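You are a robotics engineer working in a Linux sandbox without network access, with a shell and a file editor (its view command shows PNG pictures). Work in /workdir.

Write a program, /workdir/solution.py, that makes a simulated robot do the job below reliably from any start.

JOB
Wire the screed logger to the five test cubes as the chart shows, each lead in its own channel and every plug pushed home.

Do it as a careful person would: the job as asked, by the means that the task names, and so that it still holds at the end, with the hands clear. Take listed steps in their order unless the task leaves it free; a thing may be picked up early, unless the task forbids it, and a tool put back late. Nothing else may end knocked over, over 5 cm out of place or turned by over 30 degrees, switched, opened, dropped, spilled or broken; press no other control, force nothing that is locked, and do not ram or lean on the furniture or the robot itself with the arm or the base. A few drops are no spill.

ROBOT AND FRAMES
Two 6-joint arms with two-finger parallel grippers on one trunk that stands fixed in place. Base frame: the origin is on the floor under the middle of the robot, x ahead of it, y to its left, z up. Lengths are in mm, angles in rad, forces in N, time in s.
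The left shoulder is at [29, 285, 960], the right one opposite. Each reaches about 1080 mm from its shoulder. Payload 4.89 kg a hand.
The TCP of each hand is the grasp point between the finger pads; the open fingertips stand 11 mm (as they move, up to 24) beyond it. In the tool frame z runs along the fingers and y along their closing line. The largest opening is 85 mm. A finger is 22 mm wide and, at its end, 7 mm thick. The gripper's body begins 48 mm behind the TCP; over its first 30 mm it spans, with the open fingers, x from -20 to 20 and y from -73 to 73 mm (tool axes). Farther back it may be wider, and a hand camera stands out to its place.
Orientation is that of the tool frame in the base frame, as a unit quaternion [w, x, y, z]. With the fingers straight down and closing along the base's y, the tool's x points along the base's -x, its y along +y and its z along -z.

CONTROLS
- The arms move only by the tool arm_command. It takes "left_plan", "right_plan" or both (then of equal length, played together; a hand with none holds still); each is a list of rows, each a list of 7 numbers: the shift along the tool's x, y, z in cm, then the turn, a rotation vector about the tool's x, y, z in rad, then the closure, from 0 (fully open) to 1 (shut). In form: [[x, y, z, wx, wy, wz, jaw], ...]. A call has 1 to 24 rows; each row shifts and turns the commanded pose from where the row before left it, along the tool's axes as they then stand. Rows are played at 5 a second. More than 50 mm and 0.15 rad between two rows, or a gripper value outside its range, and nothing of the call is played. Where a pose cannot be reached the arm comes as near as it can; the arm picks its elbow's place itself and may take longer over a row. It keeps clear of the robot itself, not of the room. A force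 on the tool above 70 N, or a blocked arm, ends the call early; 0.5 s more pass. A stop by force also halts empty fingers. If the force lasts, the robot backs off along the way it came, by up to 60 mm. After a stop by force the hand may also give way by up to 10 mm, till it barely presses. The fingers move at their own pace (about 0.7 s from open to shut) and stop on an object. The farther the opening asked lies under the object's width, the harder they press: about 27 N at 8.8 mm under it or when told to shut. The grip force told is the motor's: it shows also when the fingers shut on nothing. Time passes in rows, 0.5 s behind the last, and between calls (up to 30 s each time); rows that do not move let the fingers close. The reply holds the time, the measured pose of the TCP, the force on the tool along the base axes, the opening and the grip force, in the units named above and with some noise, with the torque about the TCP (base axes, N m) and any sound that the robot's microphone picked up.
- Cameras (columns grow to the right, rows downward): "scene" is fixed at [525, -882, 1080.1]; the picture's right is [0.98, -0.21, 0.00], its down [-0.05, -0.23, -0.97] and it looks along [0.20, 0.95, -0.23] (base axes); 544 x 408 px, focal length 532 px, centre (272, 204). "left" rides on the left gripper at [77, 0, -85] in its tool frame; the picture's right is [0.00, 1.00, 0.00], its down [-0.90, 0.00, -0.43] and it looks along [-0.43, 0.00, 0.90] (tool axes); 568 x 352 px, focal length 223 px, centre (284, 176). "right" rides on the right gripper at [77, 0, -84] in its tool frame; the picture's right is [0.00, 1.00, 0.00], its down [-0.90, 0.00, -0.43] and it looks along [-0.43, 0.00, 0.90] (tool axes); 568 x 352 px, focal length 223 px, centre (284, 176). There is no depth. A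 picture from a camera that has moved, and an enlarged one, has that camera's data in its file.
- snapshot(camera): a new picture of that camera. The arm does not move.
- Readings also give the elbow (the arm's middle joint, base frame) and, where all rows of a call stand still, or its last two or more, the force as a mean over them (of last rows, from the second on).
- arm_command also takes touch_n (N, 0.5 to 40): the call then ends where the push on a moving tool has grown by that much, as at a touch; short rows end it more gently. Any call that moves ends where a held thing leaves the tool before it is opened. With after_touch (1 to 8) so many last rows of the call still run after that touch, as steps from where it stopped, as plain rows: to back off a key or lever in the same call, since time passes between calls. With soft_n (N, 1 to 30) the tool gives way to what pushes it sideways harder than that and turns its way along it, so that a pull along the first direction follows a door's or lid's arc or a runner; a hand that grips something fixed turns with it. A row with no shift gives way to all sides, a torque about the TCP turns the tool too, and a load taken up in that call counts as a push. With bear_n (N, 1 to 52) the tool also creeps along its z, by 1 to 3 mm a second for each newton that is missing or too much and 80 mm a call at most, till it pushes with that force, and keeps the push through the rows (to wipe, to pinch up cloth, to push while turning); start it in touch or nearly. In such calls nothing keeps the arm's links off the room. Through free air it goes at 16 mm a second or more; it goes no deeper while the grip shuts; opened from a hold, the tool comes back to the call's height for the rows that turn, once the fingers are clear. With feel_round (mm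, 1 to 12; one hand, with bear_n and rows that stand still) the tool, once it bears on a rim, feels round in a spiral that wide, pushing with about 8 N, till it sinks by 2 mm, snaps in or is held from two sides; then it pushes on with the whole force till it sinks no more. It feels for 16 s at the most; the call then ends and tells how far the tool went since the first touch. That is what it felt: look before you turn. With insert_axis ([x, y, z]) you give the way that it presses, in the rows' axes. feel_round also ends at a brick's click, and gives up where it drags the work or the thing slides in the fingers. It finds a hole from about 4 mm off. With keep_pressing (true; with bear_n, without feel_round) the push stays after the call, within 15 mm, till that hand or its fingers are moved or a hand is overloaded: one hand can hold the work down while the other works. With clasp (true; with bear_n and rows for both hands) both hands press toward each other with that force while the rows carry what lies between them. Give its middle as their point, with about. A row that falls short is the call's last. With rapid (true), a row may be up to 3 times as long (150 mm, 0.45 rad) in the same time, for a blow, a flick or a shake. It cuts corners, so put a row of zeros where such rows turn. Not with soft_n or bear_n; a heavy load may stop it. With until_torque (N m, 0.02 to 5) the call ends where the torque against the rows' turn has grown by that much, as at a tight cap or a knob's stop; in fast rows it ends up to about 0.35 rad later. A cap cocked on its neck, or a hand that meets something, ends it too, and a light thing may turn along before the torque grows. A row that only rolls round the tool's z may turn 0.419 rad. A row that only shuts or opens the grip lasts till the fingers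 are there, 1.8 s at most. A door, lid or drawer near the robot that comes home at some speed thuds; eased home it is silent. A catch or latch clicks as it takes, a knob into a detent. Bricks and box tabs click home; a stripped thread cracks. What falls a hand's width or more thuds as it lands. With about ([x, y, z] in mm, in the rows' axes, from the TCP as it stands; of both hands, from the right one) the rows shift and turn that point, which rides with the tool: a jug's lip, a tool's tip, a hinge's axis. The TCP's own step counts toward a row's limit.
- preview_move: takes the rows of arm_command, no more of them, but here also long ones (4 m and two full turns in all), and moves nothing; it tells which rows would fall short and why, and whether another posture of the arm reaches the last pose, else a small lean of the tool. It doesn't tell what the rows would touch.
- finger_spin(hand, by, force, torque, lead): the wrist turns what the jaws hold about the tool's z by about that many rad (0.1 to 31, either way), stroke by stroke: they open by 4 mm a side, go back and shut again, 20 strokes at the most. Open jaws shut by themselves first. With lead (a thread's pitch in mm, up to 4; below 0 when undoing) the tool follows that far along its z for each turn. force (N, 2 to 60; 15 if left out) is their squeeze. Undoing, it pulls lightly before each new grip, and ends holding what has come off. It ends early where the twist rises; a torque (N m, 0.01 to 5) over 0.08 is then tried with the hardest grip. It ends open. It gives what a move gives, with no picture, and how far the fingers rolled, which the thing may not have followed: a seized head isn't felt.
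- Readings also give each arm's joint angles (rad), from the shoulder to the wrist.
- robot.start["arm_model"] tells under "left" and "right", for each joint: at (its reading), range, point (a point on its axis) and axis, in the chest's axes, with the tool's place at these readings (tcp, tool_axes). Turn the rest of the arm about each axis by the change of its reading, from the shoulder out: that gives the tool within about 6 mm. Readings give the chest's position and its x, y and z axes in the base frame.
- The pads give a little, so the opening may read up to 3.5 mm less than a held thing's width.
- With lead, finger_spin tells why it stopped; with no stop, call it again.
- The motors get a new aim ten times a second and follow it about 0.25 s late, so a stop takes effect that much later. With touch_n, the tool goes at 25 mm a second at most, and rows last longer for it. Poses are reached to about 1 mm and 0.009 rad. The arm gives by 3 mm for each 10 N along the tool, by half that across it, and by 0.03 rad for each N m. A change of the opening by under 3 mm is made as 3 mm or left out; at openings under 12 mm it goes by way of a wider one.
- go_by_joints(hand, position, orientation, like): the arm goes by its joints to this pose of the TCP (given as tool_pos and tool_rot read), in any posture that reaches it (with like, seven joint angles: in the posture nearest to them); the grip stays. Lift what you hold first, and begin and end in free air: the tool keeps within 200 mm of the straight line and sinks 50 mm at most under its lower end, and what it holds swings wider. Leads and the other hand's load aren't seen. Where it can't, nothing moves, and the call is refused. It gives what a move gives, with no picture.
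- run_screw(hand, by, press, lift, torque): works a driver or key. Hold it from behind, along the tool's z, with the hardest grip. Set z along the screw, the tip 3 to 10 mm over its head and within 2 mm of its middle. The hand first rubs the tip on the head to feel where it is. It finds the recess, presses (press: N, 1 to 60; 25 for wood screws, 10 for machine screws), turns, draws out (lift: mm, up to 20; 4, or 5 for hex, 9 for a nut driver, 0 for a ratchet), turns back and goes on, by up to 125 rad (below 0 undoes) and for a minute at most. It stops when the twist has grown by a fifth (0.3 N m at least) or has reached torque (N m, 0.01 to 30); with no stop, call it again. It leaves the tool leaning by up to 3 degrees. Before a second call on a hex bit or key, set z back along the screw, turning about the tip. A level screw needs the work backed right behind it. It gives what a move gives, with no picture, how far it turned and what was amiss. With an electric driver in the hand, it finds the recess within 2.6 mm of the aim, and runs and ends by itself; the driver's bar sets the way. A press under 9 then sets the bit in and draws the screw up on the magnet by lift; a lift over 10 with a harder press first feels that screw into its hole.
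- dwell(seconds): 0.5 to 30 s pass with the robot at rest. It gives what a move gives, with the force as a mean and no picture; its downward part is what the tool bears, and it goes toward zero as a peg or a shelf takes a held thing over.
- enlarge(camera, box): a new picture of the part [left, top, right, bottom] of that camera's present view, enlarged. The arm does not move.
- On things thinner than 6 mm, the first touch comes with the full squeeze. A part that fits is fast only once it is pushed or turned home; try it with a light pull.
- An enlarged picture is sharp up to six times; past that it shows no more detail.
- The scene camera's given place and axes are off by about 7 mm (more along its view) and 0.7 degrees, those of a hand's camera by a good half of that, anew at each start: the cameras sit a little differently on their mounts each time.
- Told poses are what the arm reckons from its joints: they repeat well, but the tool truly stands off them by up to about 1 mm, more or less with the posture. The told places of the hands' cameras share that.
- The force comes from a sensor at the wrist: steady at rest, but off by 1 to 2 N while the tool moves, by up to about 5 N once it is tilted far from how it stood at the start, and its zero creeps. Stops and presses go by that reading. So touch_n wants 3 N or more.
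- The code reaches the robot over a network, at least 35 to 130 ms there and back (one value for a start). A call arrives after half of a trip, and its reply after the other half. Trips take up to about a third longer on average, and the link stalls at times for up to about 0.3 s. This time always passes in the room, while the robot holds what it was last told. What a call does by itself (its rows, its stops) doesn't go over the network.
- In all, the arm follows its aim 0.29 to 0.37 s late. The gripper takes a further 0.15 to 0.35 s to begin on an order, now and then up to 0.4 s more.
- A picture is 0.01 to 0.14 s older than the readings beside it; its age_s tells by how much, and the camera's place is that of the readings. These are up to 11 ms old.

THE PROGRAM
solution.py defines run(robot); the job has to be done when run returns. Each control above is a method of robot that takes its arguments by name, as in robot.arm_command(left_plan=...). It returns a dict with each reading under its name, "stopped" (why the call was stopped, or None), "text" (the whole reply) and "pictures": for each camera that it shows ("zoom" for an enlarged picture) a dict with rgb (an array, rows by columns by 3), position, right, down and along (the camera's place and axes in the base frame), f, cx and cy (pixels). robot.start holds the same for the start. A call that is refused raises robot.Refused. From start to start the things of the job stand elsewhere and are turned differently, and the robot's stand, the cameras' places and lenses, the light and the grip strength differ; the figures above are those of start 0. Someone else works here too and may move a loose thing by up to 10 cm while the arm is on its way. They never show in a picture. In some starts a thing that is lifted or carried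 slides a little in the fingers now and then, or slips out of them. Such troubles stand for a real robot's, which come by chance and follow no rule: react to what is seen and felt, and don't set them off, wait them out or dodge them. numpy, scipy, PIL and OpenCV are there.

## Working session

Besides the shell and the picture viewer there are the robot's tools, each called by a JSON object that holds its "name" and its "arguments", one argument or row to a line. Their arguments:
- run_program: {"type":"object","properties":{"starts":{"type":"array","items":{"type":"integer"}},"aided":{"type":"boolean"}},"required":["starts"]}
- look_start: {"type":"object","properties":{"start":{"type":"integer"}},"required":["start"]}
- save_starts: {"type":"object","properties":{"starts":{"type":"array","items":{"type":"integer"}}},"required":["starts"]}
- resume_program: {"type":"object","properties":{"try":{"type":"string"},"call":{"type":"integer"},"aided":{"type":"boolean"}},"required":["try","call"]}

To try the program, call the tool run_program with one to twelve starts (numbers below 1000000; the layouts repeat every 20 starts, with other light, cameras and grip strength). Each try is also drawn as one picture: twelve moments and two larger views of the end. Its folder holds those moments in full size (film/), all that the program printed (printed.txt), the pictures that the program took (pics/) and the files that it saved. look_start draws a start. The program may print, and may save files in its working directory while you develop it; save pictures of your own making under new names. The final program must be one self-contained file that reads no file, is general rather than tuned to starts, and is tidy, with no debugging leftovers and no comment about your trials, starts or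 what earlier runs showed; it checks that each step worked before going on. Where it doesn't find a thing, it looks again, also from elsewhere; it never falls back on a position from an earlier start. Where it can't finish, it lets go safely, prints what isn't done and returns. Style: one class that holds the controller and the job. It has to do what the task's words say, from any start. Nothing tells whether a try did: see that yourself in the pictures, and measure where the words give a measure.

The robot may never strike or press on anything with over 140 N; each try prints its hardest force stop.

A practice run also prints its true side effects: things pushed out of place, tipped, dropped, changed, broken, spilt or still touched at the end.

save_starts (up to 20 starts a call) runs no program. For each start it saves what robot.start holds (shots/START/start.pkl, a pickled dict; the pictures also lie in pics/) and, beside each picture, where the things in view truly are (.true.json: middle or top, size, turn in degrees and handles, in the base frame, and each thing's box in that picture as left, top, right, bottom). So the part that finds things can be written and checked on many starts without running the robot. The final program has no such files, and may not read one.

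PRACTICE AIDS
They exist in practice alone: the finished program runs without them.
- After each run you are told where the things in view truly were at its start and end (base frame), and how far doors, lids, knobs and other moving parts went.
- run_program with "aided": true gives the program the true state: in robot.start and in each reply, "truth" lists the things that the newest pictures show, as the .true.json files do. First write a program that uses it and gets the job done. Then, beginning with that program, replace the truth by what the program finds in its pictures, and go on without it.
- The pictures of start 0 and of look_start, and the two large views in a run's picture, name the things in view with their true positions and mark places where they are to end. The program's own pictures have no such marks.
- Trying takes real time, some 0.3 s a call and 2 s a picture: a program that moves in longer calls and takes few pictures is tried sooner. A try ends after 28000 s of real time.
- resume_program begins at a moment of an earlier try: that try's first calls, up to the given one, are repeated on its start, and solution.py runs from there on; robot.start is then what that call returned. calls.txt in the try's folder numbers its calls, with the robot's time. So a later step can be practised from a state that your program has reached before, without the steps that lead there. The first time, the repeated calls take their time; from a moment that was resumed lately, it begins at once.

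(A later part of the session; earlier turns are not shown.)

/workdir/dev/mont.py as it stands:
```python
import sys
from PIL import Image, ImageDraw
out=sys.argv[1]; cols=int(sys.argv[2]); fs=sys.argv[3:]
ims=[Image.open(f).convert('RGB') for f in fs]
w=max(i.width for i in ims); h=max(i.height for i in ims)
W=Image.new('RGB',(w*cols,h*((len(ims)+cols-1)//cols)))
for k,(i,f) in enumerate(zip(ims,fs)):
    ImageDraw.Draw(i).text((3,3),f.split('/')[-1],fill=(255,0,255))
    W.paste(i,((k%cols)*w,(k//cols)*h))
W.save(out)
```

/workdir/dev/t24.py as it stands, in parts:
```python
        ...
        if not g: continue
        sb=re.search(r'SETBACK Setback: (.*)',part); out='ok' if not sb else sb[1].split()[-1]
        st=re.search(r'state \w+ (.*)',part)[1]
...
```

{"name": "run_program", "arguments": {
  "starts": [256,257,259,276,277,279,249,254,247,250,242,245]
}}

```text
start 256: the program ran to its end; ended at 920 s after 517 calls; force stops 0; side effects: none; picture: runs/032_start256/film.png
truly, at the start (base frame, mm): red lead middle [734.0, 211.0, 744.0]; red plug middle [812.0, 278.0, 747.0], turned -67.0 degrees; red plug middle [835.0, 223.0, 747.0], turned -67.0 degrees; yellow lead middle [611.0, 398.0, 729.0]; yellow plug middle [711.0, 406.0, 747.0], turned -102.0 degrees; yellow plug middle [698.0, 346.0, 747.0], turned -102.0 degrees; blue lead middle [655.0, -179.0, 741.0]; blue plug middle [748.0, -133.0, 747.0], turned -81.0 degrees; blue plug middle [757.0, -192.0, 747.0], turned -81.0 degrees; green lead middle [701.0, 163.0, 743.0]; green plug middle [804.0, 149.0, 747.0], turned -113.0 degrees; green plug middle [779.0, 95.0, 747.0], turned -114.0 degrees; white lead middle [740.0, -83.0, 743.0]; white plug middle [819.0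, -18.0, 747.0], turned -67.0 degrees; white plug middle [843.0, -73.0, 747.0], turned -67.0 degrees; cement cube middle [923.0, 274.0, 775.0], turned -90.0 degrees
truly, at the end (base frame, mm): red lead middle [788.0, 247.0, 754.0]; red plug middle [876.0, 359.0, 775.0], turned -89.0 degrees; red plug middle [876.0, 136.0, 775.0], turned -90.0 degrees; yellow lead middle [782.0, 188.0, 756.0]; yellow plug middle [876.0, 274.0, 775.0], turned -90.0 degrees; yellow plug middle [876.0, 98.0, 775.0], turned -90.0 degrees; blue lead middle [785.0, -46.0, 760.0]; blue plug middle [876.0, 60.0, 775.0], turned -90.0 degrees; blue plug middle [876.0, -154.0, 775.0], turned -90.0 degrees; green lead middle [781.0, 101.0, 754.0]; green plug middle [876.0, 196.0, 775.0], turned -90.0 degrees; green plug middle [876.0, 22.0, 775.0], turned -90.0 degrees; white lead middle [780.0, -46.0, 755.0]; white plug middle [876.0, -16.0, 775.0], turned -90.0 degrees; white plug middle [876.0, -76.0, 775.0], turned -90.0 degrees; felt buffer middle [783.0, 620.0, 764.0], turned -90.0 degrees
[517 t920] END hhhhhhhhhh wL gR wR bR bL rR rL >gL !push it aside.! yR yL gL @-34 DRAG gL @19 gL

start 257: the program ran to its end; ended at 3464 s after 2017 calls; force stops 0; side effects: none; picture: runs/032_start257/film.png
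truly, at the start (base frame, mm): red lead middle [603.0, 62.0, 741.0]; red plug middle [711.0, 56.0, 747.0], turned -109.0 degrees; red plug middle [681.0, 1.0, 747.0], turned -113.0 degrees; yellow lead middle [691.0, 82.0, 744.0]; yellow plug middle [784.0, 130.0, 747.0], turned -77.0 degrees; yellow plug middle [792.0, 72.0, 747.0], turned -80.0 degrees; blue lead middle [587.0, -379.0, 738.0]; blue plug middle [684.0, -350.0, 747.0], turned -90.0 degrees; blue plug middle [684.0, -408.0, 747.0], turned -90.0 degrees; green lead middle [675.0, -66.0, 743.0]; green plug middle [777.0, -35.0, 747.0], turned -94.0 degrees; green plug middle [773.0, -95.0, 747.0], turned -94.0 degrees; white lead middle [667.0, -231.0, 743.0]; white plug middle [770.0, -225.0, 747.0], turned -103.0 degrees; white plug middle [756.0, -283.0, 747.0], turned -103.0 degrees; mortar cube middle [865.0, -361.0, 775.0], turned -100.0 degrees
truly, at the end (base frame, mm): red lead middle [741.0, 44.0, 756.0]; red plug middle [825.0, 170.0, 775.0], turned -92.0 degrees; red plug middle [826.0, -64.0, 775.0], turned -90.0 degrees; yellow lead middle [733.0, -21.0, 754.0]; yellow plug middle [823.0, 93.0, 771.0], turned -94.0 degrees; yellow plug middle [826.0, -102.0, 775.0], turned -90.0 degrees; blue lead middle [737.0, -248.0, 759.0]; blue plug middle [826.0, -140.0, 775.0], turned -89.0 degrees; blue plug middle [826.0, -361.0, 775.0], turned -90.0 degrees; green lead middle [731.0, -98.0, 757.0]; green plug middle [826.0, -5.0, 775.0], turned -89.0 degrees; green plug middle [826.0, -178.0, 775.0], turned -90.0 degrees; white lead middle [730.0, -247.0, 755.0]; white plug middle [826.0, -216.0, 775.0], turned -90.0 degrees; white plug middle [826.0, -276.0, 775.0], turned -90.0 degrees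; mortar cube middle [874.0, -361.0, 775.0], turned -90.0 degrees
[2017 t3464] END hehhhhhhhh wR wL bL bR gR gL rR @-28 rR >rL yR yL rL @-34 !the plug alone.! rL @-34 !lead is caught.! socke sockh rL !it was seen.! rL @-28 DRAG rL @-34 !lead is caught.! sockp sockh rL @31 !push it aside.! rL @31 !push it aside.! rL @31 !the way down.! sockp sockh rL @19 !push it aside.! rL @-34 !lead is caught.! sockp socke yL !lead is caught.! yL !lead is caught.! yL !lead is caught.! sockp socke yL !be made out.! sockp socke rL @31 sockp socke rL sockp socke sockp sockh yL !it was seen.! sockp socke yL !it was seen.! sockp socke sockp sockh yL !it was seen.! sockp socke sockp sockh sockp sockh yL !it was seen.! sockp socke yL !it was seen.! sockp sockh sockp socke yL !it was seen.! sockp socke yL !

start 259: the program ran to its end; ended at 886 s after 484 calls; force stops 0; side effects: none; picture: runs/032_start259/film.png
truly, at the start (base frame, mm): red lead middle [658.0, 91.0, 744.0]; red plug middle [753.0, 131.0, 747.0], turned -84.0 degrees; red plug middle [759.0, 70.0, 747.0], turned -84.0 degrees; yellow lead middle [683.0, 186.0, 743.0]; yellow plug middle [760.0, 254.0, 747.0], turned -66.0 degrees; yellow plug middle [785.0, 199.0, 747.0], turned -65.0 degrees; blue lead middle [629.0, -214.0, 742.0]; blue plug middle [731.0, -230.0, 747.0], turned -116.0 degrees; blue plug middle [704.0, -283.0, 747.0], turned -116.0 degrees; green lead middle [678.0, 16.0, 744.0]; green plug middle [780.0, 20.0, 747.0], turned -104.0 degrees; green plug middle [767.0, -38.0, 747.0], turned -105.0 degrees; white lead middle [617.0, -172.0, 743.0]; white plug middle [700.0, -105.0, 747.0], turned -69.0 degrees; white plug middle [715.0, -162.0, 747.0], turned -67.0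 degrees; felt buffer middle [733.0, 520.0, 764.0], turned -90.0 degrees
truly, at the end (base frame, mm): red lead middle [737.0, 141.0, 756.0]; red plug middle [826.0, 252.0, 775.0], turned -90.0 degrees; red plug middle [826.0, 36.0, 775.0], turned -90.0 degrees; yellow lead middle [731.0, 90.0, 756.0]; yellow plug middle [826.0, 174.0, 775.0], turned -90.0 degrees; yellow plug middle [826.0, -2.0, 775.0], turned -90.0 degrees; blue lead middle [734.0, -146.0, 765.0]; blue plug middle [826.0, -41.0, 775.0], turned -90.0 degrees; blue plug middle [826.0, -254.0, 775.0], turned -90.0 degrees; green lead middle [732.0, 7.0, 755.0]; green plug middle [826.0, 95.0, 775.0], turned -90.0 degrees; green plug middle [826.0, -78.0, 775.0], turned -90.0 degrees; white lead middle [730.0, -147.0, 757.0]; white plug middle [826.0, -116.0, 775.0], turned -90.0 degrees; white plug middle [826.0, -176.0, 775.0], turned -90.0 degrees; mortar cube middle [874.0, -254.0, 775.0], turned -90.0 degrees
[484 t886] END hhhhhhhhhh >bL wR wL gR bL bR gL rR @31 rR yR yL rL

start 276: the program ran to its end; ended at 992 s after 540 calls; force stops 0; side effects: none; picture: runs/032_start276/film.png
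truly, at the start (base frame, mm): red lead middle [734.0, 211.0, 744.0]; red plug middle [812.0, 278.0, 747.0], turned -67.0 degrees; red plug middle [836.0, 223.0, 747.0], turned -67.0 degrees; yellow lead middle [611.0, 398.0, 729.0]; yellow plug middle [711.0, 406.0, 747.0], turned -102.0 degrees; yellow plug middle [699.0, 346.0, 747.0], turned -102.0 degrees; blue lead middle [655.0, -179.0, 741.0]; blue plug middle [748.0, -134.0, 747.0], turned -81.0 degrees; blue plug middle [757.0, -192.0, 747.0], turned -81.0 degrees; green lead middle [701.0, 162.0, 743.0]; green plug middle [804.0, 149.0, 747.0], turned -113.0 degrees; green plug middle [779.0, 95.0, 747.0], turned -114.0 degrees; white lead middle [740.0, -83.0, 743.0]; white plug middle [819.0, -18.0, 747.0], turned -67.0 degrees; white plug middle [843.0, -73.0, 747.0], turned -67.0 degrees; gypsum cube middle [919.0, 359.0, 775.0], turned -86.0 degrees
truly, at the end (base frame, mm): red lead middle [789.0, 245.0, 753.0]; red plug middle [876.0, 358.0, 775.0], turned -90.0 degrees; red plug middle [876.0, 136.0, 775.0], turned -90.0 degrees; yellow lead middle [782.0, 188.0, 754.0]; yellow plug middle [876.0, 274.0, 775.0], turned -90.0 degrees; yellow plug middle [876.0, 98.0, 775.0], turned -90.0 degrees; blue lead middle [785.0, -46.0, 760.0]; blue plug middle [876.0, 59.0, 775.0], turned -90.0 degrees; blue plug middle [876.0, -154.0, 775.0], turned -90.0 degrees; green lead middle [781.0, 102.0, 756.0]; green plug middle [876.0, 196.0, 775.0], turned -90.0 degrees; green plug middle [876.0, 22.0, 775.0], turned -90.0 degrees; white lead middle [780.0, -47.0, 755.0]; white plug middle [876.0, -16.0, 775.0], turned -90.0 degrees; white plug middle [876.0, -76.0, 775.0], turned -90.0 degrees; gypsum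 cube middle [924.0, 359.0, 775.0], turned -90.0 degrees
[540 t992] END hhhhhhhhhh wL gR >bL bR wR bL rR rL >gL @31 !push it aside.! >gL @-14 !the plug alone.! yR yL gL @-34 DRAG gL

start 277: the program ran to its end; ended at 1023 s after 573 calls; force stops 0; side effects: none; picture: runs/032_start277/film.png
truly, at the start (base frame, mm): red lead middle [603.0, 63.0, 741.0]; red plug middle [710.0, 56.0, 747.0], turned -109.0 degrees; red plug middle [681.0, 1.0, 747.0], turned -113.0 degrees; yellow lead middle [691.0, 82.0, 744.0]; yellow plug middle [784.0, 131.0, 747.0], turned -77.0 degrees; yellow plug middle [792.0, 72.0, 747.0], turned -80.0 degrees; blue lead middle [587.0, -379.0, 738.0]; blue plug middle [685.0, -350.0, 747.0], turned -90.0 degrees; blue plug middle [685.0, -408.0, 747.0], turned -90.0 degrees; green lead middle [675.0, -66.0, 743.0]; green plug middle [777.0, -35.0, 747.0], turned -94.0 degrees; green plug middle [773.0, -94.0, 747.0], turned -94.0 degrees; white lead middle [667.0, -231.0, 743.0]; white plug middle [770.0, -225.0, 747.0], turned -103.0 degrees; white plug middle [756.0, -283.0, 747.0], turned -103.0 degrees; gypsum cube middle [863.0, 160.0, 775.0], turned -91.0 degrees
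truly, at the end (base frame, mm): red lead middle [741.0, 34.0, 757.0]; red plug middle [826.0, 160.0, 775.0], turned -90.0 degrees; red plug middle [826.0, -64.0, 775.0], turned -90.0 degrees; yellow lead middle [732.0, -14.0, 754.0]; yellow plug middle [826.0, 74.0, 775.0], turned -89.0 degrees; yellow plug middle [826.0, -102.0, 775.0], turned -90.0 degrees; blue lead middle [736.0, -248.0, 759.0]; blue plug middle [826.0, -140.0, 775.0], turned -90.0 degrees; blue plug middle [826.0, -361.0, 775.0], turned -91.0 degrees; green lead middle [731.0, -97.0, 756.0]; green plug middle [826.0, -4.0, 775.0], turned -90.0 degrees; green plug middle [826.0, -178.0, 775.0], turned -90.0 degrees; white lead middle [730.0, -247.0, 755.0]; white plug middle [826.0, -216.0, 775.0], turned -90.0 degrees; white plug middle [826.0, -276.0, 775.0], turned -90.0 degrees; dark stain pot middle [663.0, 465.0, 763.0], turned -90.0 degrees
[573 t1023] END hhhhhhhhhh wR wL bL bR gR gL rR @-28 rR >rL yR yL rL @-34 !the plug alone.! rL @-34 DRAG rL @12 rL

start 279: the program ran to its end; ended at 904 s after 484 calls; force stops 0; side effects: none; picture: runs/032_start279/film.png
truly, at the start (base frame, mm): red lead middle [658.0, 91.0, 744.0]; red plug middle [753.0, 131.0, 747.0], turned -84.0 degrees; red plug middle [759.0, 70.0, 747.0], turned -84.0 degrees; yellow lead middle [683.0, 186.0, 743.0]; yellow plug middle [760.0, 254.0, 747.0], turned -66.0 degrees; yellow plug middle [785.0, 199.0, 747.0], turned -65.0 degrees; blue lead middle [629.0, -214.0, 742.0]; blue plug middle [731.0, -230.0, 747.0], turned -116.0 degrees; blue plug middle [704.0, -283.0, 747.0], turned -116.0 degrees; green lead middle [678.0, 16.0, 744.0]; green plug middle [780.0, 20.0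, 747.0], turned -104.0 degrees; green plug middle [767.0, -38.0, 747.0], turned -105.0 degrees; white lead middle [617.0, -172.0, 743.0]; white plug middle [700.0, -105.0, 747.0], turned -69.0 degrees; white plug middle [715.0, -162.0, 747.0], turned -67.0 degrees; felt buffer middle [733.0, 520.0, 764.0], turned -90.0 degrees
truly, at the end (base frame, mm): red lead middle [737.0, 141.0, 756.0]; red plug middle [826.0, 252.0, 775.0], turned -90.0 degrees; red plug middle [826.0, 36.0, 775.0], turned -90.0 degrees; yellow lead middle [731.0, 94.0, 757.0]; yellow plug middle [826.0, 174.0, 775.0], turned -90.0 degrees; yellow plug middle [826.0, -2.0, 775.0], turned -90.0 degrees; blue lead middle [735.0, -146.0, 760.0]; blue plug middle [826.0, -41.0, 775.0], turned -90.0 degrees; blue plug middle [826.0, -254.0, 775.0], turned -90.0 degrees; green lead middle [731.0, 7.0, 755.0]; green plug middle [826.0, 95.0, 775.0], turned -90.0 degrees; green plug middle [826.0, -78.0, 775.0], turned -90.0 degrees; white lead middle [730.0, -147.0, 756.0]; white plug middle [826.0, -116.0, 775.0], turned -90.0 degrees; white plug middle [826.0, -176.0, 775.0], turned -90.0 degrees; mortar cube middle [874.0, -254.0, 775.0], turned -90.0 degrees
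[484 t904] END hhhhhhhhhh >bL wR wL gR bL bR gL rR @31 rR yR yL rL

start 249: the program ran to its end; ended at 951 s after 512 calls; force stops 0; side effects: none; picture: runs/032_start249/film.png
truly, at the start (base frame, mm): red lead middle [676.0, 148.0, 743.0]; red plug middle [761.0, 205.0, 747.0], turned -73.0 degrees; red plug middle [778.0, 148.0, 747.0], turned -73.0 degrees; yellow lead middle [714.0, 306.0, 743.0]; yellow plug middle [791.0, 374.0, 747.0], turned -65.0 degrees; yellow plug middle [816.0, 320.0, 747.0], turned -65.0 degrees; blue lead middle [749.0, -265.0, 743.0]; blue plug middle [845.0, -229.0, 747.0], turned -86.0 degrees; blue plug middle [848.0, -288.0, 747.0], turned -86.0 degrees; green lead middle [710.0, 16.0, 743.0]; green plug middle [790.0, 81.0, 747.0], turned -68.0 degrees; green plug middle [813.0, 26.0, 747.0], turned -68.0 degrees; white lead middle [676.0, -99.0, 742.0]; white plug middle [762.0, -43.0, 747.0], turned -74.0 degrees; white plug middle [778.0, -100.0, 747.0], turned -74.0 degrees; mortar cube middle [923.0, -204.0, 775.0], turned -90.0 degrees
truly, at the end (base frame, mm): red lead middle [790.0, 198.0, 754.0]; red plug middle [876.0, 311.0, 775.0], turned -90.0 degrees; red plug middle [876.0, 86.0, 775.0], turned -90.0 degrees; yellow lead middle [782.0, 134.0, 756.0]; yellow plug middle [876.0, 224.0, 775.0], turned -90.0 degrees; yellow plug middle [876.0, 48.0, 775.0], turned -90.0 degrees; blue lead middle [785.0, -95.0, 760.0]; blue plug middle [876.0, 10.0, 775.0], turned -90.0 degrees; blue plug middle [876.0, -204.0, 775.0], turned -90.0 degrees; green lead middle [782.0, 59.0, 754.0]; green plug middle [876.0, 145.0, 775.0], turned -90.0 degrees; green plug middle [876.0, -28.0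, 775.0], turned -91.0 degrees; white lead middle [780.0, -95.0, 756.0]; white plug middle [876.0, -66.0, 775.0], turned -90.0 degrees; white plug middle [876.0, -126.0, 775.0], turned -90.0 degrees
[512 t951] END hhhhhhhhhh wR wL gR bL bR >gL rR gL >yR rL yR yL @19 yL

start 254: the program ran to its end; ended at 922 s after 493 calls; force stops 0; side effects: none; picture: runs/032_start254/film.png
truly, at the start (base frame, mm): red lead middle [662.0, 138.0, 744.0]; red plug middle [753.0, 184.0, 747.0], turned -80.0 degrees; red plug middle [765.0, 124.0, 747.0], turned -82.0 degrees; yellow lead middle [588.0, 290.0, 738.0]; yellow plug middle [688.0, 310.0, 747.0], turned -95.0 degrees; yellow plug middle [683.0, 252.0, 747.0], turned -95.0 degrees; blue lead middle [607.0, -314.0, 741.0]; blue plug middle [692.0, -256.0, 747.0], turned -73.0 degrees; blue plug middle [710.0, -312.0, 747.0], turned -73.0 degrees; green lead middle [646.0, 19.0, 746.0]; green plug middle [744.0, 22.0, 747.0], turned -106.0 degrees; green plug middle [737.0, -34.0, 747.0], turned -104.0 degrees; white lead middle [673.0, -96.0, 743.0]; white plug middle [775.0, -78.0, 747.0], turned -98.0 degrees; white plug middle [766.0, -137.0, 747.0], turned -97.0 degrees; mortar cube middle [873.0, -254.0, 775.0], turned -90.0 degrees
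truly, at the end (base frame, mm): red lead middle [739.0, 143.0, 754.0]; red plug middle [826.0, 255.0, 775.0], turned -90.0 degrees; red plug middle [826.0, 36.0, 775.0], turned -90.0 degrees; yellow lead middle [732.0, 86.0, 757.0]; yellow plug middle [826.0, 174.0, 775.0], turned -90.0 degrees; yellow plug middle [826.0, -2.0, 775.0], turned -90.0 degrees; blue lead middle [735.0, -146.0, 761.0]; blue plug middle [826.0, -40.0, 775.0], turned -90.0 degrees; blue plug middle [826.0, -254.0, 775.0], turned -90.0 degrees; green lead middle [732.0, 7.0, 754.0]; green plug middle [826.0, 95.0, 775.0], turned -90.0 degrees; green plug middle [826.0, -78.0, 775.0], turned -91.0 degrees; white lead middle [730.0, -145.0, 756.0]; white plug middle [826.0, -116.0, 775.0], turned -90.0 degrees; white plug middle [826.0, -176.0, 775.0], turned -90.0 degrees; dark stain pot middle [663.0, 565.0, 763.0], turned -90.0 degrees
[493 t922] END hhhhhhhhhh wR wL gR bL bR >rR gL rR @-28 rR yR rL yL

start 247: the program ran to its end; ended at 779 s after 435 calls; force stops 0; side effects: none; picture: runs/032_start247/film.png
truly, at the start (base frame, mm): red lead middle [738.0, 224.0, 743.0]; red plug middle [833.0, 261.0, 747.0], turned -86.0 degrees; red plug middle [838.0, 202.0, 747.0], turned -86.0 degrees; yellow lead middle [722.0, 416.0, 743.0]; yellow plug middle [824.0, 411.0, 747.0], turned -110.0 degrees; yellow plug middle [804.0, 355.0, 747.0], turned -110.0 degrees; blue lead middle [657.0, -264.0, 741.0]; blue plug middle [745.0, -212.0, 747.0], turned -76.0 degrees; blue plug middle [759.0, -269.0, 747.0], turned -76.0 degrees; green lead middle [683.0, 0.0, 743.0]; green plug middle [793.0, 36.0, 747.0], turned -82.0 degrees; green plug middle [772.0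, -41.0, 747.0], turned -96.0 degrees; white lead middle [737.0, -125.0, 743.0]; white plug middle [837.0, -100.0, 747.0], turned -89.0 degrees; white plug middle [834.0, -160.0, 747.0], turned -95.0 degrees; dark stain pot middle [713.0, 615.0, 763.0], turned -90.0 degrees
truly, at the end (base frame, mm): red lead middle [787.0, 194.0, 757.0]; red plug middle [876.0, 301.0, 775.0], turned -90.0 degrees; red plug middle [876.0, 86.0, 775.0], turned -90.0 degrees; yellow lead middle [782.0, 134.0, 755.0]; yellow plug middle [876.0, 224.0, 775.0], turned -90.0 degrees; yellow plug middle [876.0, 48.0, 775.0], turned -90.0 degrees; blue lead middle [785.0, -95.0, 759.0]; blue plug middle [876.0, 10.0, 775.0], turned -90.0 degrees; blue plug middle [876.0, -204.0, 775.0], turned -90.0 degrees; green lead middle [782.0, 58.0, 754.0]; green plug middle [876.0, 145.0, 775.0], turned -90.0 degrees; green plug middle [876.0, -28.0, 775.0], turned -91.0 degrees; white lead middle [780.0, -96.0, 756.0]; white plug middle [876.0, -66.0, 775.0], turned -90.0 degrees; white plug middle [876.0, -126.0, 775.0], turned -90.0 degrees; dark stain pot middle [713.0, 615.0, 763.0], turned -90.0 degrees
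[435 t779] END hhhhhhhhhh gR gL rR rL yR yL wL wR bL bR

start 250: the program ran to its end; ended at 799 s after 431 calls; force stops 0; side effects: none; picture: runs/032_start250/film.png
truly, at the start (base frame, mm): red lead middle [737.0, 243.0, 743.0]; red plug middle [820.0, 305.0, 747.0], turned -70.0 degrees; red plug middle [840.0, 248.0, 747.0], turned -73.0 degrees; yellow lead middle [743.0, 401.0, 743.0]; yellow plug middle [823.0, 465.0, 747.0], turned -68.0 degrees; yellow plug middle [845.0, 410.0, 747.0], turned -68.0 degrees; blue lead middle [713.0, -198.0, 743.0]; blue plug middle [808.0, -159.0, 747.0], turned -85.0 degrees; blue plug middle [814.0, -218.0, 747.0], turned -85.0 degrees; green lead middle [711.0, 190.0, 744.0]; green plug middle [808.0, 165.0, 747.0], turned -123.0 degrees; green plug middle [782.0, 113.0, 747.0], turned -119.0 degrees; white lead middle [737.0, -35.0, 743.0]; white plug middle [816.0, 31.0, 747.0], turned -67.0 degrees; white plug middle [840.0, -24.0, 747.0], turned -67.0 degrees; cement cube middle [923.0, 274.0, 775.0], turned -90.0 degrees
truly, at the end (base frame, mm): red lead middle [788.0, 248.0, 758.0]; red plug middle [876.0, 136.0, 775.0], turned -91.0 degrees; yellow lead middle [782.0, 185.0, 755.0]; yellow plug middle [876.0, 98.0, 775.0], turned -90.0 degrees; blue lead middle [785.0, -45.0, 759.0]; blue plug middle [876.0, 59.0, 775.0], turned -90.0 degrees; blue plug middle [876.0, -154.0, 775.0], turned -90.0 degrees; green lead middle [782.0, 109.0, 754.0]; green plug middle [876.0, 195.0, 775.0], turned -90.0 degrees; green plug middle [876.0, 22.0, 775.0], turned -90.0 degrees; white lead middle [780.0, -46.0, 755.0]; white plug middle [876.0, -16.0, 775.0], turned -90.0 degrees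; white plug middle [876.0, -76.0, 775.0], turned -90.0 degrees; dark stain pot middle [713.0, 665.0, 763.0], turned -90.0 degrees; felt buffer middle [783.0, 620.0, 764.0], turned -90.0 degrees; gypsum cube middle [924.0, 360.0, 775.0], turned -90.0 degrees
[431 t799] END hhhhhhhhhh gL wR rL rR wL gR bL bR yR yL

start 242: the program ran to its end; ended at 829 s after 455 calls; force stops 0; side effects: none; picture: runs/032_start242/film.png
truly, at the start (base frame, mm): red lead middle [678.0, 110.0, 743.0]; red plug middle [773.0, 150.0, 747.0], turned -84.0 degrees; red plug middle [779.0, 90.0, 747.0], turned -84.0 degrees; yellow lead middle [646.0, 315.0, 743.0]; yellow plug middle [745.0, 343.0, 747.0], turned -92.0 degrees; yellow plug middle [743.0, 283.0, 747.0], turned -92.0 degrees; blue lead middle [704.0, -321.0, 743.0]; blue plug middle [789.0, -264.0, 747.0], turned -73.0 degrees; blue plug middle [807.0, -321.0, 747.0], turned -73.0 degrees; green lead middle [690.0, -38.0, 743.0]; green plug middle [781.0, 9.0, 747.0], turned -80.0 degrees; green plug middle [792.0, -49.0, 747.0], turned -80.0 degrees; white lead middle [666.0, -123.0, 744.0]; white plug middle [767.0, -100.0, 747.0], turned -92.0 degrees; white plug middle [762.0, -160.0, 747.0], turned -95.0 degrees; mortar cube middle [873.0, -254.0, 775.0], turned -90.0 degrees
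truly, at the end (base frame, mm): red lead middle [738.0, 144.0, 754.0]; red plug middle [826.0, 252.0, 775.0], turned -90.0 degrees; red plug middle [826.0, 36.0, 775.0], turned -90.0 degrees; yellow lead middle [731.0, 83.0, 756.0]; yellow plug middle [826.0, 174.0, 775.0], turned -90.0 degrees; yellow plug middle [826.0, -2.0, 775.0], turned -90.0 degrees; blue lead middle [735.0, -144.0, 760.0]; blue plug middle [826.0, -40.0, 775.0], turned -90.0 degrees; blue plug middle [826.0, -254.0, 775.0], turned -90.0 degrees; green lead middle [732.0, 8.0, 755.0]; green plug middle [826.0, 96.0, 775.0], turned -90.0 degrees; green plug middle [826.0, -78.0, 775.0], turned -90.0 degrees; white lead middle [730.0, -145.0, 756.0]; white plug middle [826.0, -116.0, 775.0], turned -90.0 degrees; white plug middle [826.0, -176.0, 775.0], turned -90.0 degrees; dark stain pot middle [663.0, 565.0, 763.0], turned -90.0 degrees
[455 t829] END hhhhhhhhhh wR wL gR bL bR rL rR gL yR yL @12 yL

start 245: the program ran to its end; ended at 837 s after 477 calls; force stops 0; side effects: none; picture: runs/032_start245/film.png
truly, at the start (base frame, mm): red lead middle [666.0, 247.0, 744.0]; red plug middle [768.0, 236.0, 747.0], turned -114.0 degrees; red plug middle [744.0, 181.0, 747.0], turned -113.0 degrees; yellow lead middle [653.0, 277.0, 743.0]; yellow plug middle [722.0, 362.0, 747.0], turned -55.0 degrees; yellow plug middle [747.0, 302.0, 747.0], turned -56.0 degrees; blue lead middle [644.0, -198.0, 743.0]; blue plug middle [750.0, -195.0, 747.0], turned -102.0 degrees; blue plug middle [729.0, -250.0, 747.0], turned -108.0 degrees; green lead middle [679.0, 111.0, 743.0]; green plug middle [781.0, 112.0, 747.0], turned -106.0 degrees; green plug middle [765.0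, 55.0, 747.0], turned -106.0 degrees; white lead middle [655.0, -64.0, 743.0]; white plug middle [729.0, 5.0, 747.0], turned -63.0 degrees; white plug middle [758.0, -48.0, 747.0], turned -63.0 degrees; gypsum cube middle [873.0, 352.0, 775.0], turned -90.0 degrees
truly, at the end (base frame, mm): red lead middle [738.0, 243.0, 754.0]; red plug middle [826.0, 352.0, 775.0], turned -90.0 degrees; red plug middle [826.0, 136.0, 775.0], turned -90.0 degrees; yellow lead middle [732.0, 187.0, 756.0]; yellow plug middle [826.0, 274.0, 775.0], turned -90.0 degrees; yellow plug middle [826.0, 98.0, 775.0], turned -90.0 degrees; blue lead middle [737.0, -51.0, 760.0]; blue plug middle [826.0, 60.0, 775.0], turned -89.0 degrees; blue plug middle [826.0, -166.0, 775.0], turned -90.0 degrees; green lead middle [732.0, 109.0, 755.0]; green plug middle [826.0, 195.0, 775.0], turned -90.0 degrees; green plug middle [826.0, 22.0, 775.0], turned -90.0 degrees; white lead middle [730.0, -44.0, 756.0]; white plug middle [826.0, -16.0, 775.0], turned -90.0 degrees; white plug middle [826.0, -76.0, 775.0], turned -90.0 degrees; gypsum cube middle [874.0, 352.0, 775.0], turned -90.0 degrees
[477 t837] END hhhhhhhhhh wR wL gR bL bR >gL rR gL yR yL rL
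```

```bash
cd /workdir && grep -E "\] state|SETBACK|DRAG|\] plug |SOCKET near" runs/032_start257/log.txt | sed -e 's/true None//' -e 's/SETBACK Setback: //' | cut -c1-118 | sed -n 15,100p; ls runs/032_start257/d*Ltop.jpg | wc -l; python dev/mont.py tmp/m.png 3 $(ls runs/032_start257/d*Ltop.jpg | awk 'NR==9||NR==10||NR==11||NR==12||NR==14||NR==16||NR==17||NR==21||NR==22||NR==25||NR==27||NR==29')
```

```text
[331 t574] state eehhheehhh r1.00/0.02/3 y1.00/0.00/15 r0.96/0.00/0 y1.00/0.00/9
[337 t582] plug red [753.2 -45.3 748.4] [-1.1  0.5] 1.01 met 0.89 clutter 0.00 grip (-4, 0.0, 21.0) 
[366 t637] state eehhhhehhh r1.00/0.01/33 y1.00/0.00/15 y1.00/0.00/15
[372 t645] plug red [720.   59.7 747. ] [31.8  1.3] 1.01 met 0.80 clutter 0.02 grip (-4, 0.6, 19.8) 
[394 t693] state eehhhhehhh r1.00/0.00/39 y1.00/0.00/12 y1.00/0.00/6
[400 t700] plug yellow [773.7  64.4 748.6] [7.4 1.1] 1.01 met 0.93 clutter 0.00 grip (-4, 0.0, 21.0) 
[429 t763] state eehhhhhhhh r1.00/0.00/60 y1.00/0.00/48
[435 t770] plug yellow [776.3 117.3 746.9] [46.   1.3] 1.00 met 0.90 clutter 0.00 grip (-4, 0.0, 21.0) 
[464 t824] state ehhhhhhhhh r0.93/0.79/24
[470 t831] plug red [790.5  89.8 752.8] [ 19.9 -21.8] 1.01 met 0.83 clutter 0.63 grip (-34, 1.1, 12.0) 
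[475 t842] the fingers did not close on the plug alone.
[486 t862] state ehhhhhhhhh r0.97/0.91/18
[492 t869] plug red [790.8  81.1 750. ] [ 14.5 -16.4] 1.02 met 0.68 clutter 0.63 grip (-34, 0.0, 13.0) 
[501 t887] the lead is caught.
[533 t938] SOCKET near yellow home -> home 0.95 0.77 -0.65
[533 t938] state ehhhhhhhhh r0.66/0.89/12
[538 t946] the red plug is not where it was seen.
[547 t962] state ehhhhhhhhh r0.61/0.75/12
[553 t970] plug red [789.8  75.7 757.8] [  1.2 -34.7] 1.00 met 0.69 clutter 1.10 grip (-28, 0.0, 15.4) 
[565 t995] DRAG [675.4   0.7] 75.69 0.53
[574 t1013] state ehhhhhhhhh r0.92/0.28/27
[580 t1020] plug red [746.1  69.9 750.3] [ 22.5 -15.9] 1.05 met 0.59 clutter 0.66 grip (-34, 0.0, 13.0) 
[588 t1036] the lead is caught.
[613 t1078] SOCKET near yellow home -> home 0.95 0.81 -1.87
[613 t1078] state ehhhhhhhhh r0.95/0.24/30
[620 t1089] plug red [740.1  69.4 752.2] [ 32.4 -21.5] 0.99 met 0.66 clutter 0.25 grip (31, 0.0, 12.0) 
[627 t1102] the fingers came down on something, and have spread to push it aside.
[636 t1119] state ehhhhhhhhh r0.98/0.25/33
[642 t1126] plug red [743.2  67.7 750.4] [ 26.6 -20.6] 1.01 met 0.60 clutter 0.57 grip (31, 0.6, 12.0) 
[649 t1139] the fingers came down on something, and have spread to push it aside.
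[658 t1156] state ehhhhhhhhh r0.99/0.26/30
[664 t1164] plug red [742.8  60.5 751.6] [ 25.1 -21.3] 1.01 met 0.59 clutter 0.26 grip (31, 0.0, 12.0) 
[666 t1170] the fingers met something on the way down.
[690 t1210] SOCKET near yellow home -> home 0.95 0.75 -1.67
[690 t1210] state ehhhhhhhhh r0.98/0.24/30
[697 t1220] plug red [746.9  62.9 744.5] [ 34.5 -18.5] 1.04 met 0.78 clutter 0.23 grip (19, 1.1, 18.8) 
[704 t1233] the fingers came down on something, and have spread to push it aside.
[713 t1250] state ehhhhhhhhh r0.98/0.61/24
[719 t1257] plug red [753.   54.2 751.7] [ 19.2 -21.1] 1.00 met 0.66 clutter 0.59 grip (-34, 0.0, 13.0) 
[727 t1272] the lead is caught.
[752 t1314] SOCKET near yellow home -> empty 0.22 0.62 2.45
[752 t1314] state eehhhhhhhh r1.00/0.16/36 y0.78/0.00/0
[759 t1324] plug yellow [821.7  63.8 769.5] [0.1 1.8] 1.02 met 0.68 clutter 0.01 grip (-4, 0.0, 21.0) 
[766 t1337] the lead is caught.
[779 t1361] state eehhhhhhhh r1.00/0.22/51 y0.80/0.00/0
[785 t1368] plug yellow [763.7  65.7 765.6] [-0.4  4. ] 1.05 met 0.63 clutter 0.00 grip (-4, 0.0, 21.0) 
[792 t1381] the lead is caught.
[804 t1403] state eehhhhhhhh r1.00/0.23/63 y0.92/0.00/0
[810 t1411] plug yellow [732.6  67.4 770.1] [-0.4  1.8] 1.02 met 0.66 clutter 0.00 grip (-4, 0.0, 21.0) 
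[818 t1430] the lead is caught.
[857 t1491] SOCKET near yellow empty -> empty 0.23 0.66 3.48
[857 t1491] state eehhhhhhhh r1.00/0.20/45 y0.46/0.45/-78
[864 t1503] plug yellow [699.5 -95.4 751.2] [-87.8  -2. ] 0.90 met 0.15 clutter -1.00 grip None 
[864 t1503] the yellow plug cannot be made out.
[879 t1528] SOCKET near yellow empty -> empty 0.22 0.61 3.84
[879 t1528] state eehhhhhhhh r1.00/0.25/45 y0.43/0.60/9
[886 t1540] plug red [744.7  58.4 747.8] [42.8 -2.4] 0.99 met 0.77 clutter 0.25 grip (31, 0.0, 12.0) 
[912 t1591] SOCKET near yellow empty -> empty 0.26 0.65 3.93
[912 t1591] state eehhhhhhhh r1.00/0.00/30 y0.46/0.23/12
[919 t1601] plug red [745.5  83.1 749.6] [30.9 -8.5] 1.00 met 0.76 clutter 0.00 grip (-4, 0.0, 21.0) 
[954 t1667] SOCKET near yellow empty -> empty 0.26 0.66 3.70
[961 t1677] SOCKET near green home -> home 0.96 0.70 -0.01
[961 t1677] state hehhhhhhhh y0.41/0.97/93
[966 t1685] the yellow plug is not where it was seen.
[981 t1710] SOCKET near yellow empty -> empty 0.23 0.65 3.70
[981 t1710] state hehhhhhhhh y0.35/0.99/93
[986 t1719] the yellow plug is not where it was seen.
[1001 t1743] SOCKET near yellow empty -> empty 0.23 0.65 3.64
[1008 t1754] SOCKET near white home -> home 0.97 0.81 0.17
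[1008 t1754] state hehhhhhhhh y0.35/0.28/-81
[1013 t1762] the yellow plug is not where it was seen.
[1028 t1786] SOCKET near yellow empty -> empty 0.23 0.66 3.28
[1035 t1796] SOCKET near red home -> home 0.95 0.76 0.08
[1041 t1802] SOCKET near yellow home -> home 0.95 0.73 -0.32
[1041 t1802] state hehhhhhhhh y0.29/0.34/-81
[1046 t1810] the yellow plug is not where it was seen.
[1061 t1836] SOCKET near yellow empty -> empty 0.25 0.67 3.54
[1061 t1836] state hehhhhhhhh y0.28/0.82/-81
[1066 t1845] the yellow plug is not where it was seen.
[1081 t1868] SOCKET near red home -> home 0.87 0.73 -0.46
[1087 t1874] SOCKET near yellow empty -> empty 0.24 0.65 3.81
[1087 t1874] state hehhhhhhhh y0.23/0.76/-81
[1092 t1883] the yellow plug is not where it was seen.
[1107 t1907] SOCKET near yellow empty -> empty 0.23 0.62 3.69
[1107 t1907] state hehhhhhhhh y0.21/0.32/-81
[1112 t1916] the yellow plug is not where it was seen.
70
```

View /workdir/tmp/m.png

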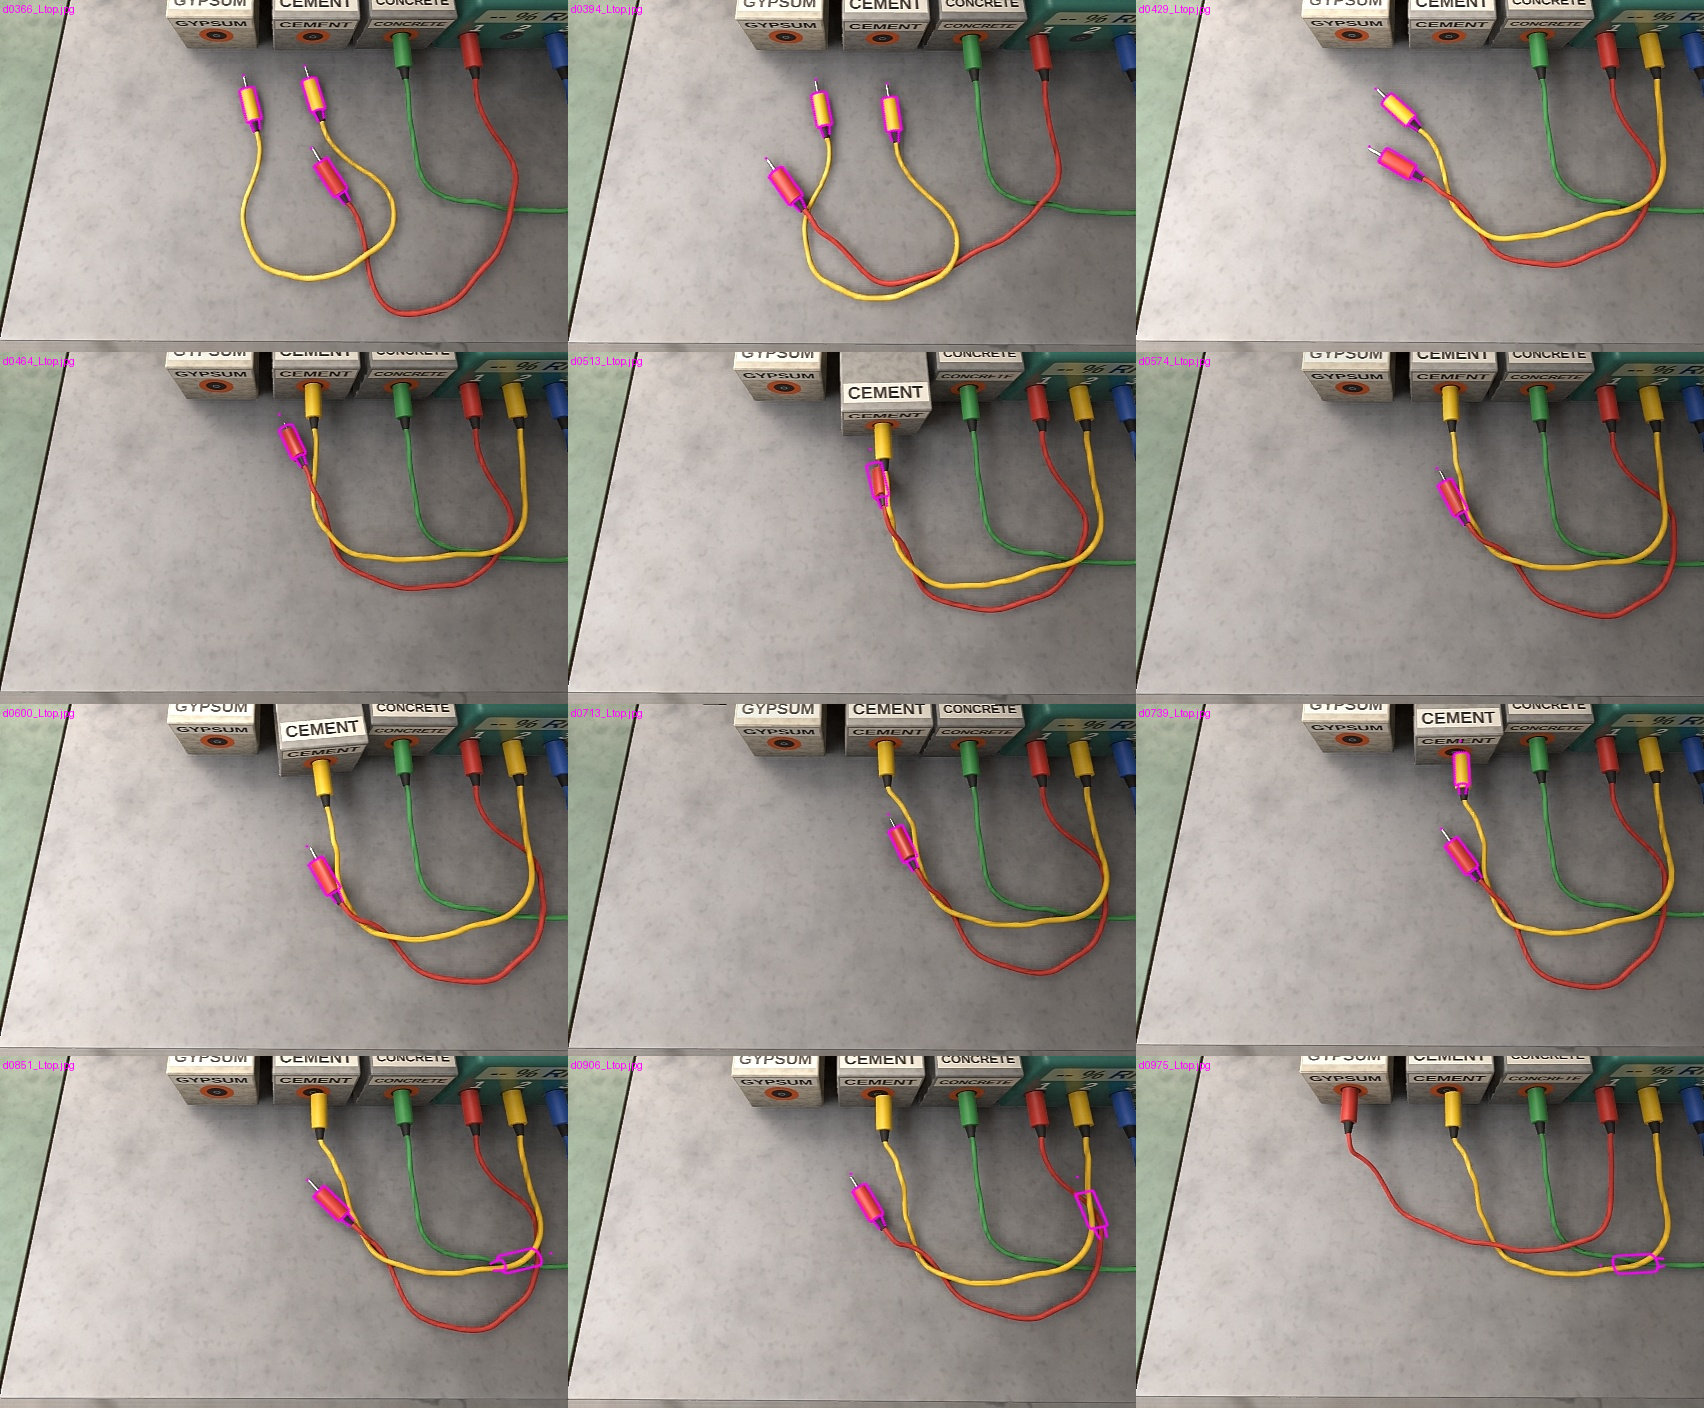

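```bash
cd /workdir && awk '/^\[719 /,/^\[752 .*state/' runs/032_start257/log.txt | grep -v -E "look|socket" | cut -c1-140 | grep -v "pos \[5[56]"; ls runs/032_start257/ | grep -E "d0(533|613|690|752|759|857|981|470|492|580|620|697|719)_.(sock|near)" | tr '\n' ' '; python dev/mont.py tmp/m.png 4 $(ls runs/032_start257/d0{690,752,857}_?sock.jpg runs/032_start257/d0{470,580,719,759}_?near.jpg | awk 'NR<=16')
```

```text
[719 t1257] plug red [753.   54.2 751.7] [ 19.2 -21.1] 1.00 met 0.66 clutter 0.59 grip (-34, 0.0, 13.0) true None
   720 t1258.5 left n=2 {} pos [756.2, 56.4, 836.3] F [1.4, -0.2, -1.3] op 24.1  
   721 t1261.5 left n=7 {'touch_n': 5} pos [728.5, 45.4, 801.9] F [1.7, -0.4, -0.9] op 13.3  
   722 t1262.6 left n=2 {} pos [727.7, 45.1, 799.8] F [2.8, -0.1, -0.4] op 13.3  
   723 t1266.0 left n=14 {'touch_n': 3.5} pos [725.4, 44.3, 782.4] F [1.7, 0.3, -1.9] op 13.3  
   724 t1267.9 left n=2 {} pos [725.4, 44.4, 782.4] F [0.6, -1.1, -1.3] op 3.2  heard: pop
[724 t1268] grip miss(tool) [-0.  -0.2  1.6] op 3.20 force 42.10
   725 t1269.6 left n=5 {'touch_n': 12} pos [716.8, 42.0, 776.0] F [1.3, 2.0, -1.3] op 3.2  heard: thud, thud
   726 t1270.9 left n=4 {'touch_n': 4.5} pos [709.3, 39.3, 776.7] F [-0.4, 1.5, -1.0] op 3.2 stopped in row 2 (left hand): the force on the 
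   727 t1272.4 left n=4 {'touch_n': 4.5} pos [706.0, 51.1, 776.1] F [0.5, 0.3, -0.9] op 3.2  
[727 t1272] SETBACK Setback: the lead is caught.
   728 t1273.8 left n=6 {'touch_n': 3.5} pos [706.7, 50.9, 770.6] F [1.1, 1.3, 0.5] op 3.2 stopped in row 4 (left hand): the force on the to
   729 t1275.5 left n=2 {} pos [706.7, 50.9, 770.6] F [0.5, 1.1, -1.0] op 23.1  
   730 t1277.0 left n=4 {} pos [695.7, 48.3, 814.3] F [1.0, 0.9, -1.6] op 23.1  
   732 t1283.3 left n=11 {} pos [778.9, 99.4, 980.0] F [1.7, -0.8, -1.6] op 23.1  
   733 t1285.2 left n=2 {} pos [778.8, 99.6, 980.2] F [1.8, -0.9, -1.6] op 85.2  
   736 t1290.4 right n=8 {} pos [779.2, -302.1, 980.8] F [-0.5, -0.9, -0.4] op 85.2  
   737 t1291.4 right n=2 {} pos [779.0, -302.2, 981.2] F [-0.5, -0.7, -0.3] op 85.2  
[739 t1294] SOCKET far yellow home -> proud 0.68 0.84 12.57
   740 t1297.1 left n=12 {} pos [772.9, 69.9, 895.3] F [0.6, 1.8, 0.2] op 85.2  
   741 t1298.2 left n=2 {} pos [772.9, 70.2, 895.4] F [0.4, 1.8, 0.1] op 85.2  
[742 t1298] cube [827.4  68.5 775.1] yaw 1.18 dx -10.06
   743 t1300.0 left n=4 {} pos [791.0, 68.7, 830.2] F [0.0, 0.6, -0.4] op 31.2  
   744 t1302.5 left n=3 {'touch_n': 5} pos [791.1, 68.5, 790.1] F [0.8, 1.5, -0.9] op 31.2  
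   745 t1306.5 left n=17 {'touch_n': 16} pos [818.8, 68.4, 790.9] F [-6.9, 0.3, 1.2] op 31.2  
   746 t1307.8 left n=3 {} pos [809.1, 68.5, 790.7] F [0.4, 1.6, -0.5] op 31.2  
   747 t1309.4 left n=5 {} pos [760.6, 68.3, 895.4] F [0.4, 1.3, -0.9] op 31.2  
   748 t1311.1 left n=2 {} pos [760.6, 68.2, 895.4] F [0.7, 1.3, -0.5] op 85.2  
[749 t1311] cube [837.3  69.2 775.1] yaw -0.22 dx -0.13
   750 t1312.7 left n=3 {} pos [819.6, 69.3, 897.3] F [1.1, 0.8, -0.5] op 85.2  
   751 t1313.8 left n=2 {} pos [819.5, 69.3, 897.5] F [0.8, 0.8, -0.9] op 85.2  
[752 t1314] SOCKET near yellow home -> empty 0.22 0.62 2.45
[752 t1314] state eehhhhhhhh r1.00/0.16/36 y0.78/0.00/0
d0470_6near.jpg d0470_7near.jpg d0492_0near.jpg d0492_1near.jpg d0533_3sock.jpg d0580_3near.jpg d0580_4near.jpg d0613_6sock.jpg d0620_0near.jpg d0620_9near.jpg d0690_0sock.jpg d0697_3near.jpg d0697_4near.jpg d0719_7near.jpg d0719_8near.jpg d0752_0sock.jpg d0759_3near.jpg d0759_4near.jpg d0857_4sock.jpg d0981_3sock.jpg 
```

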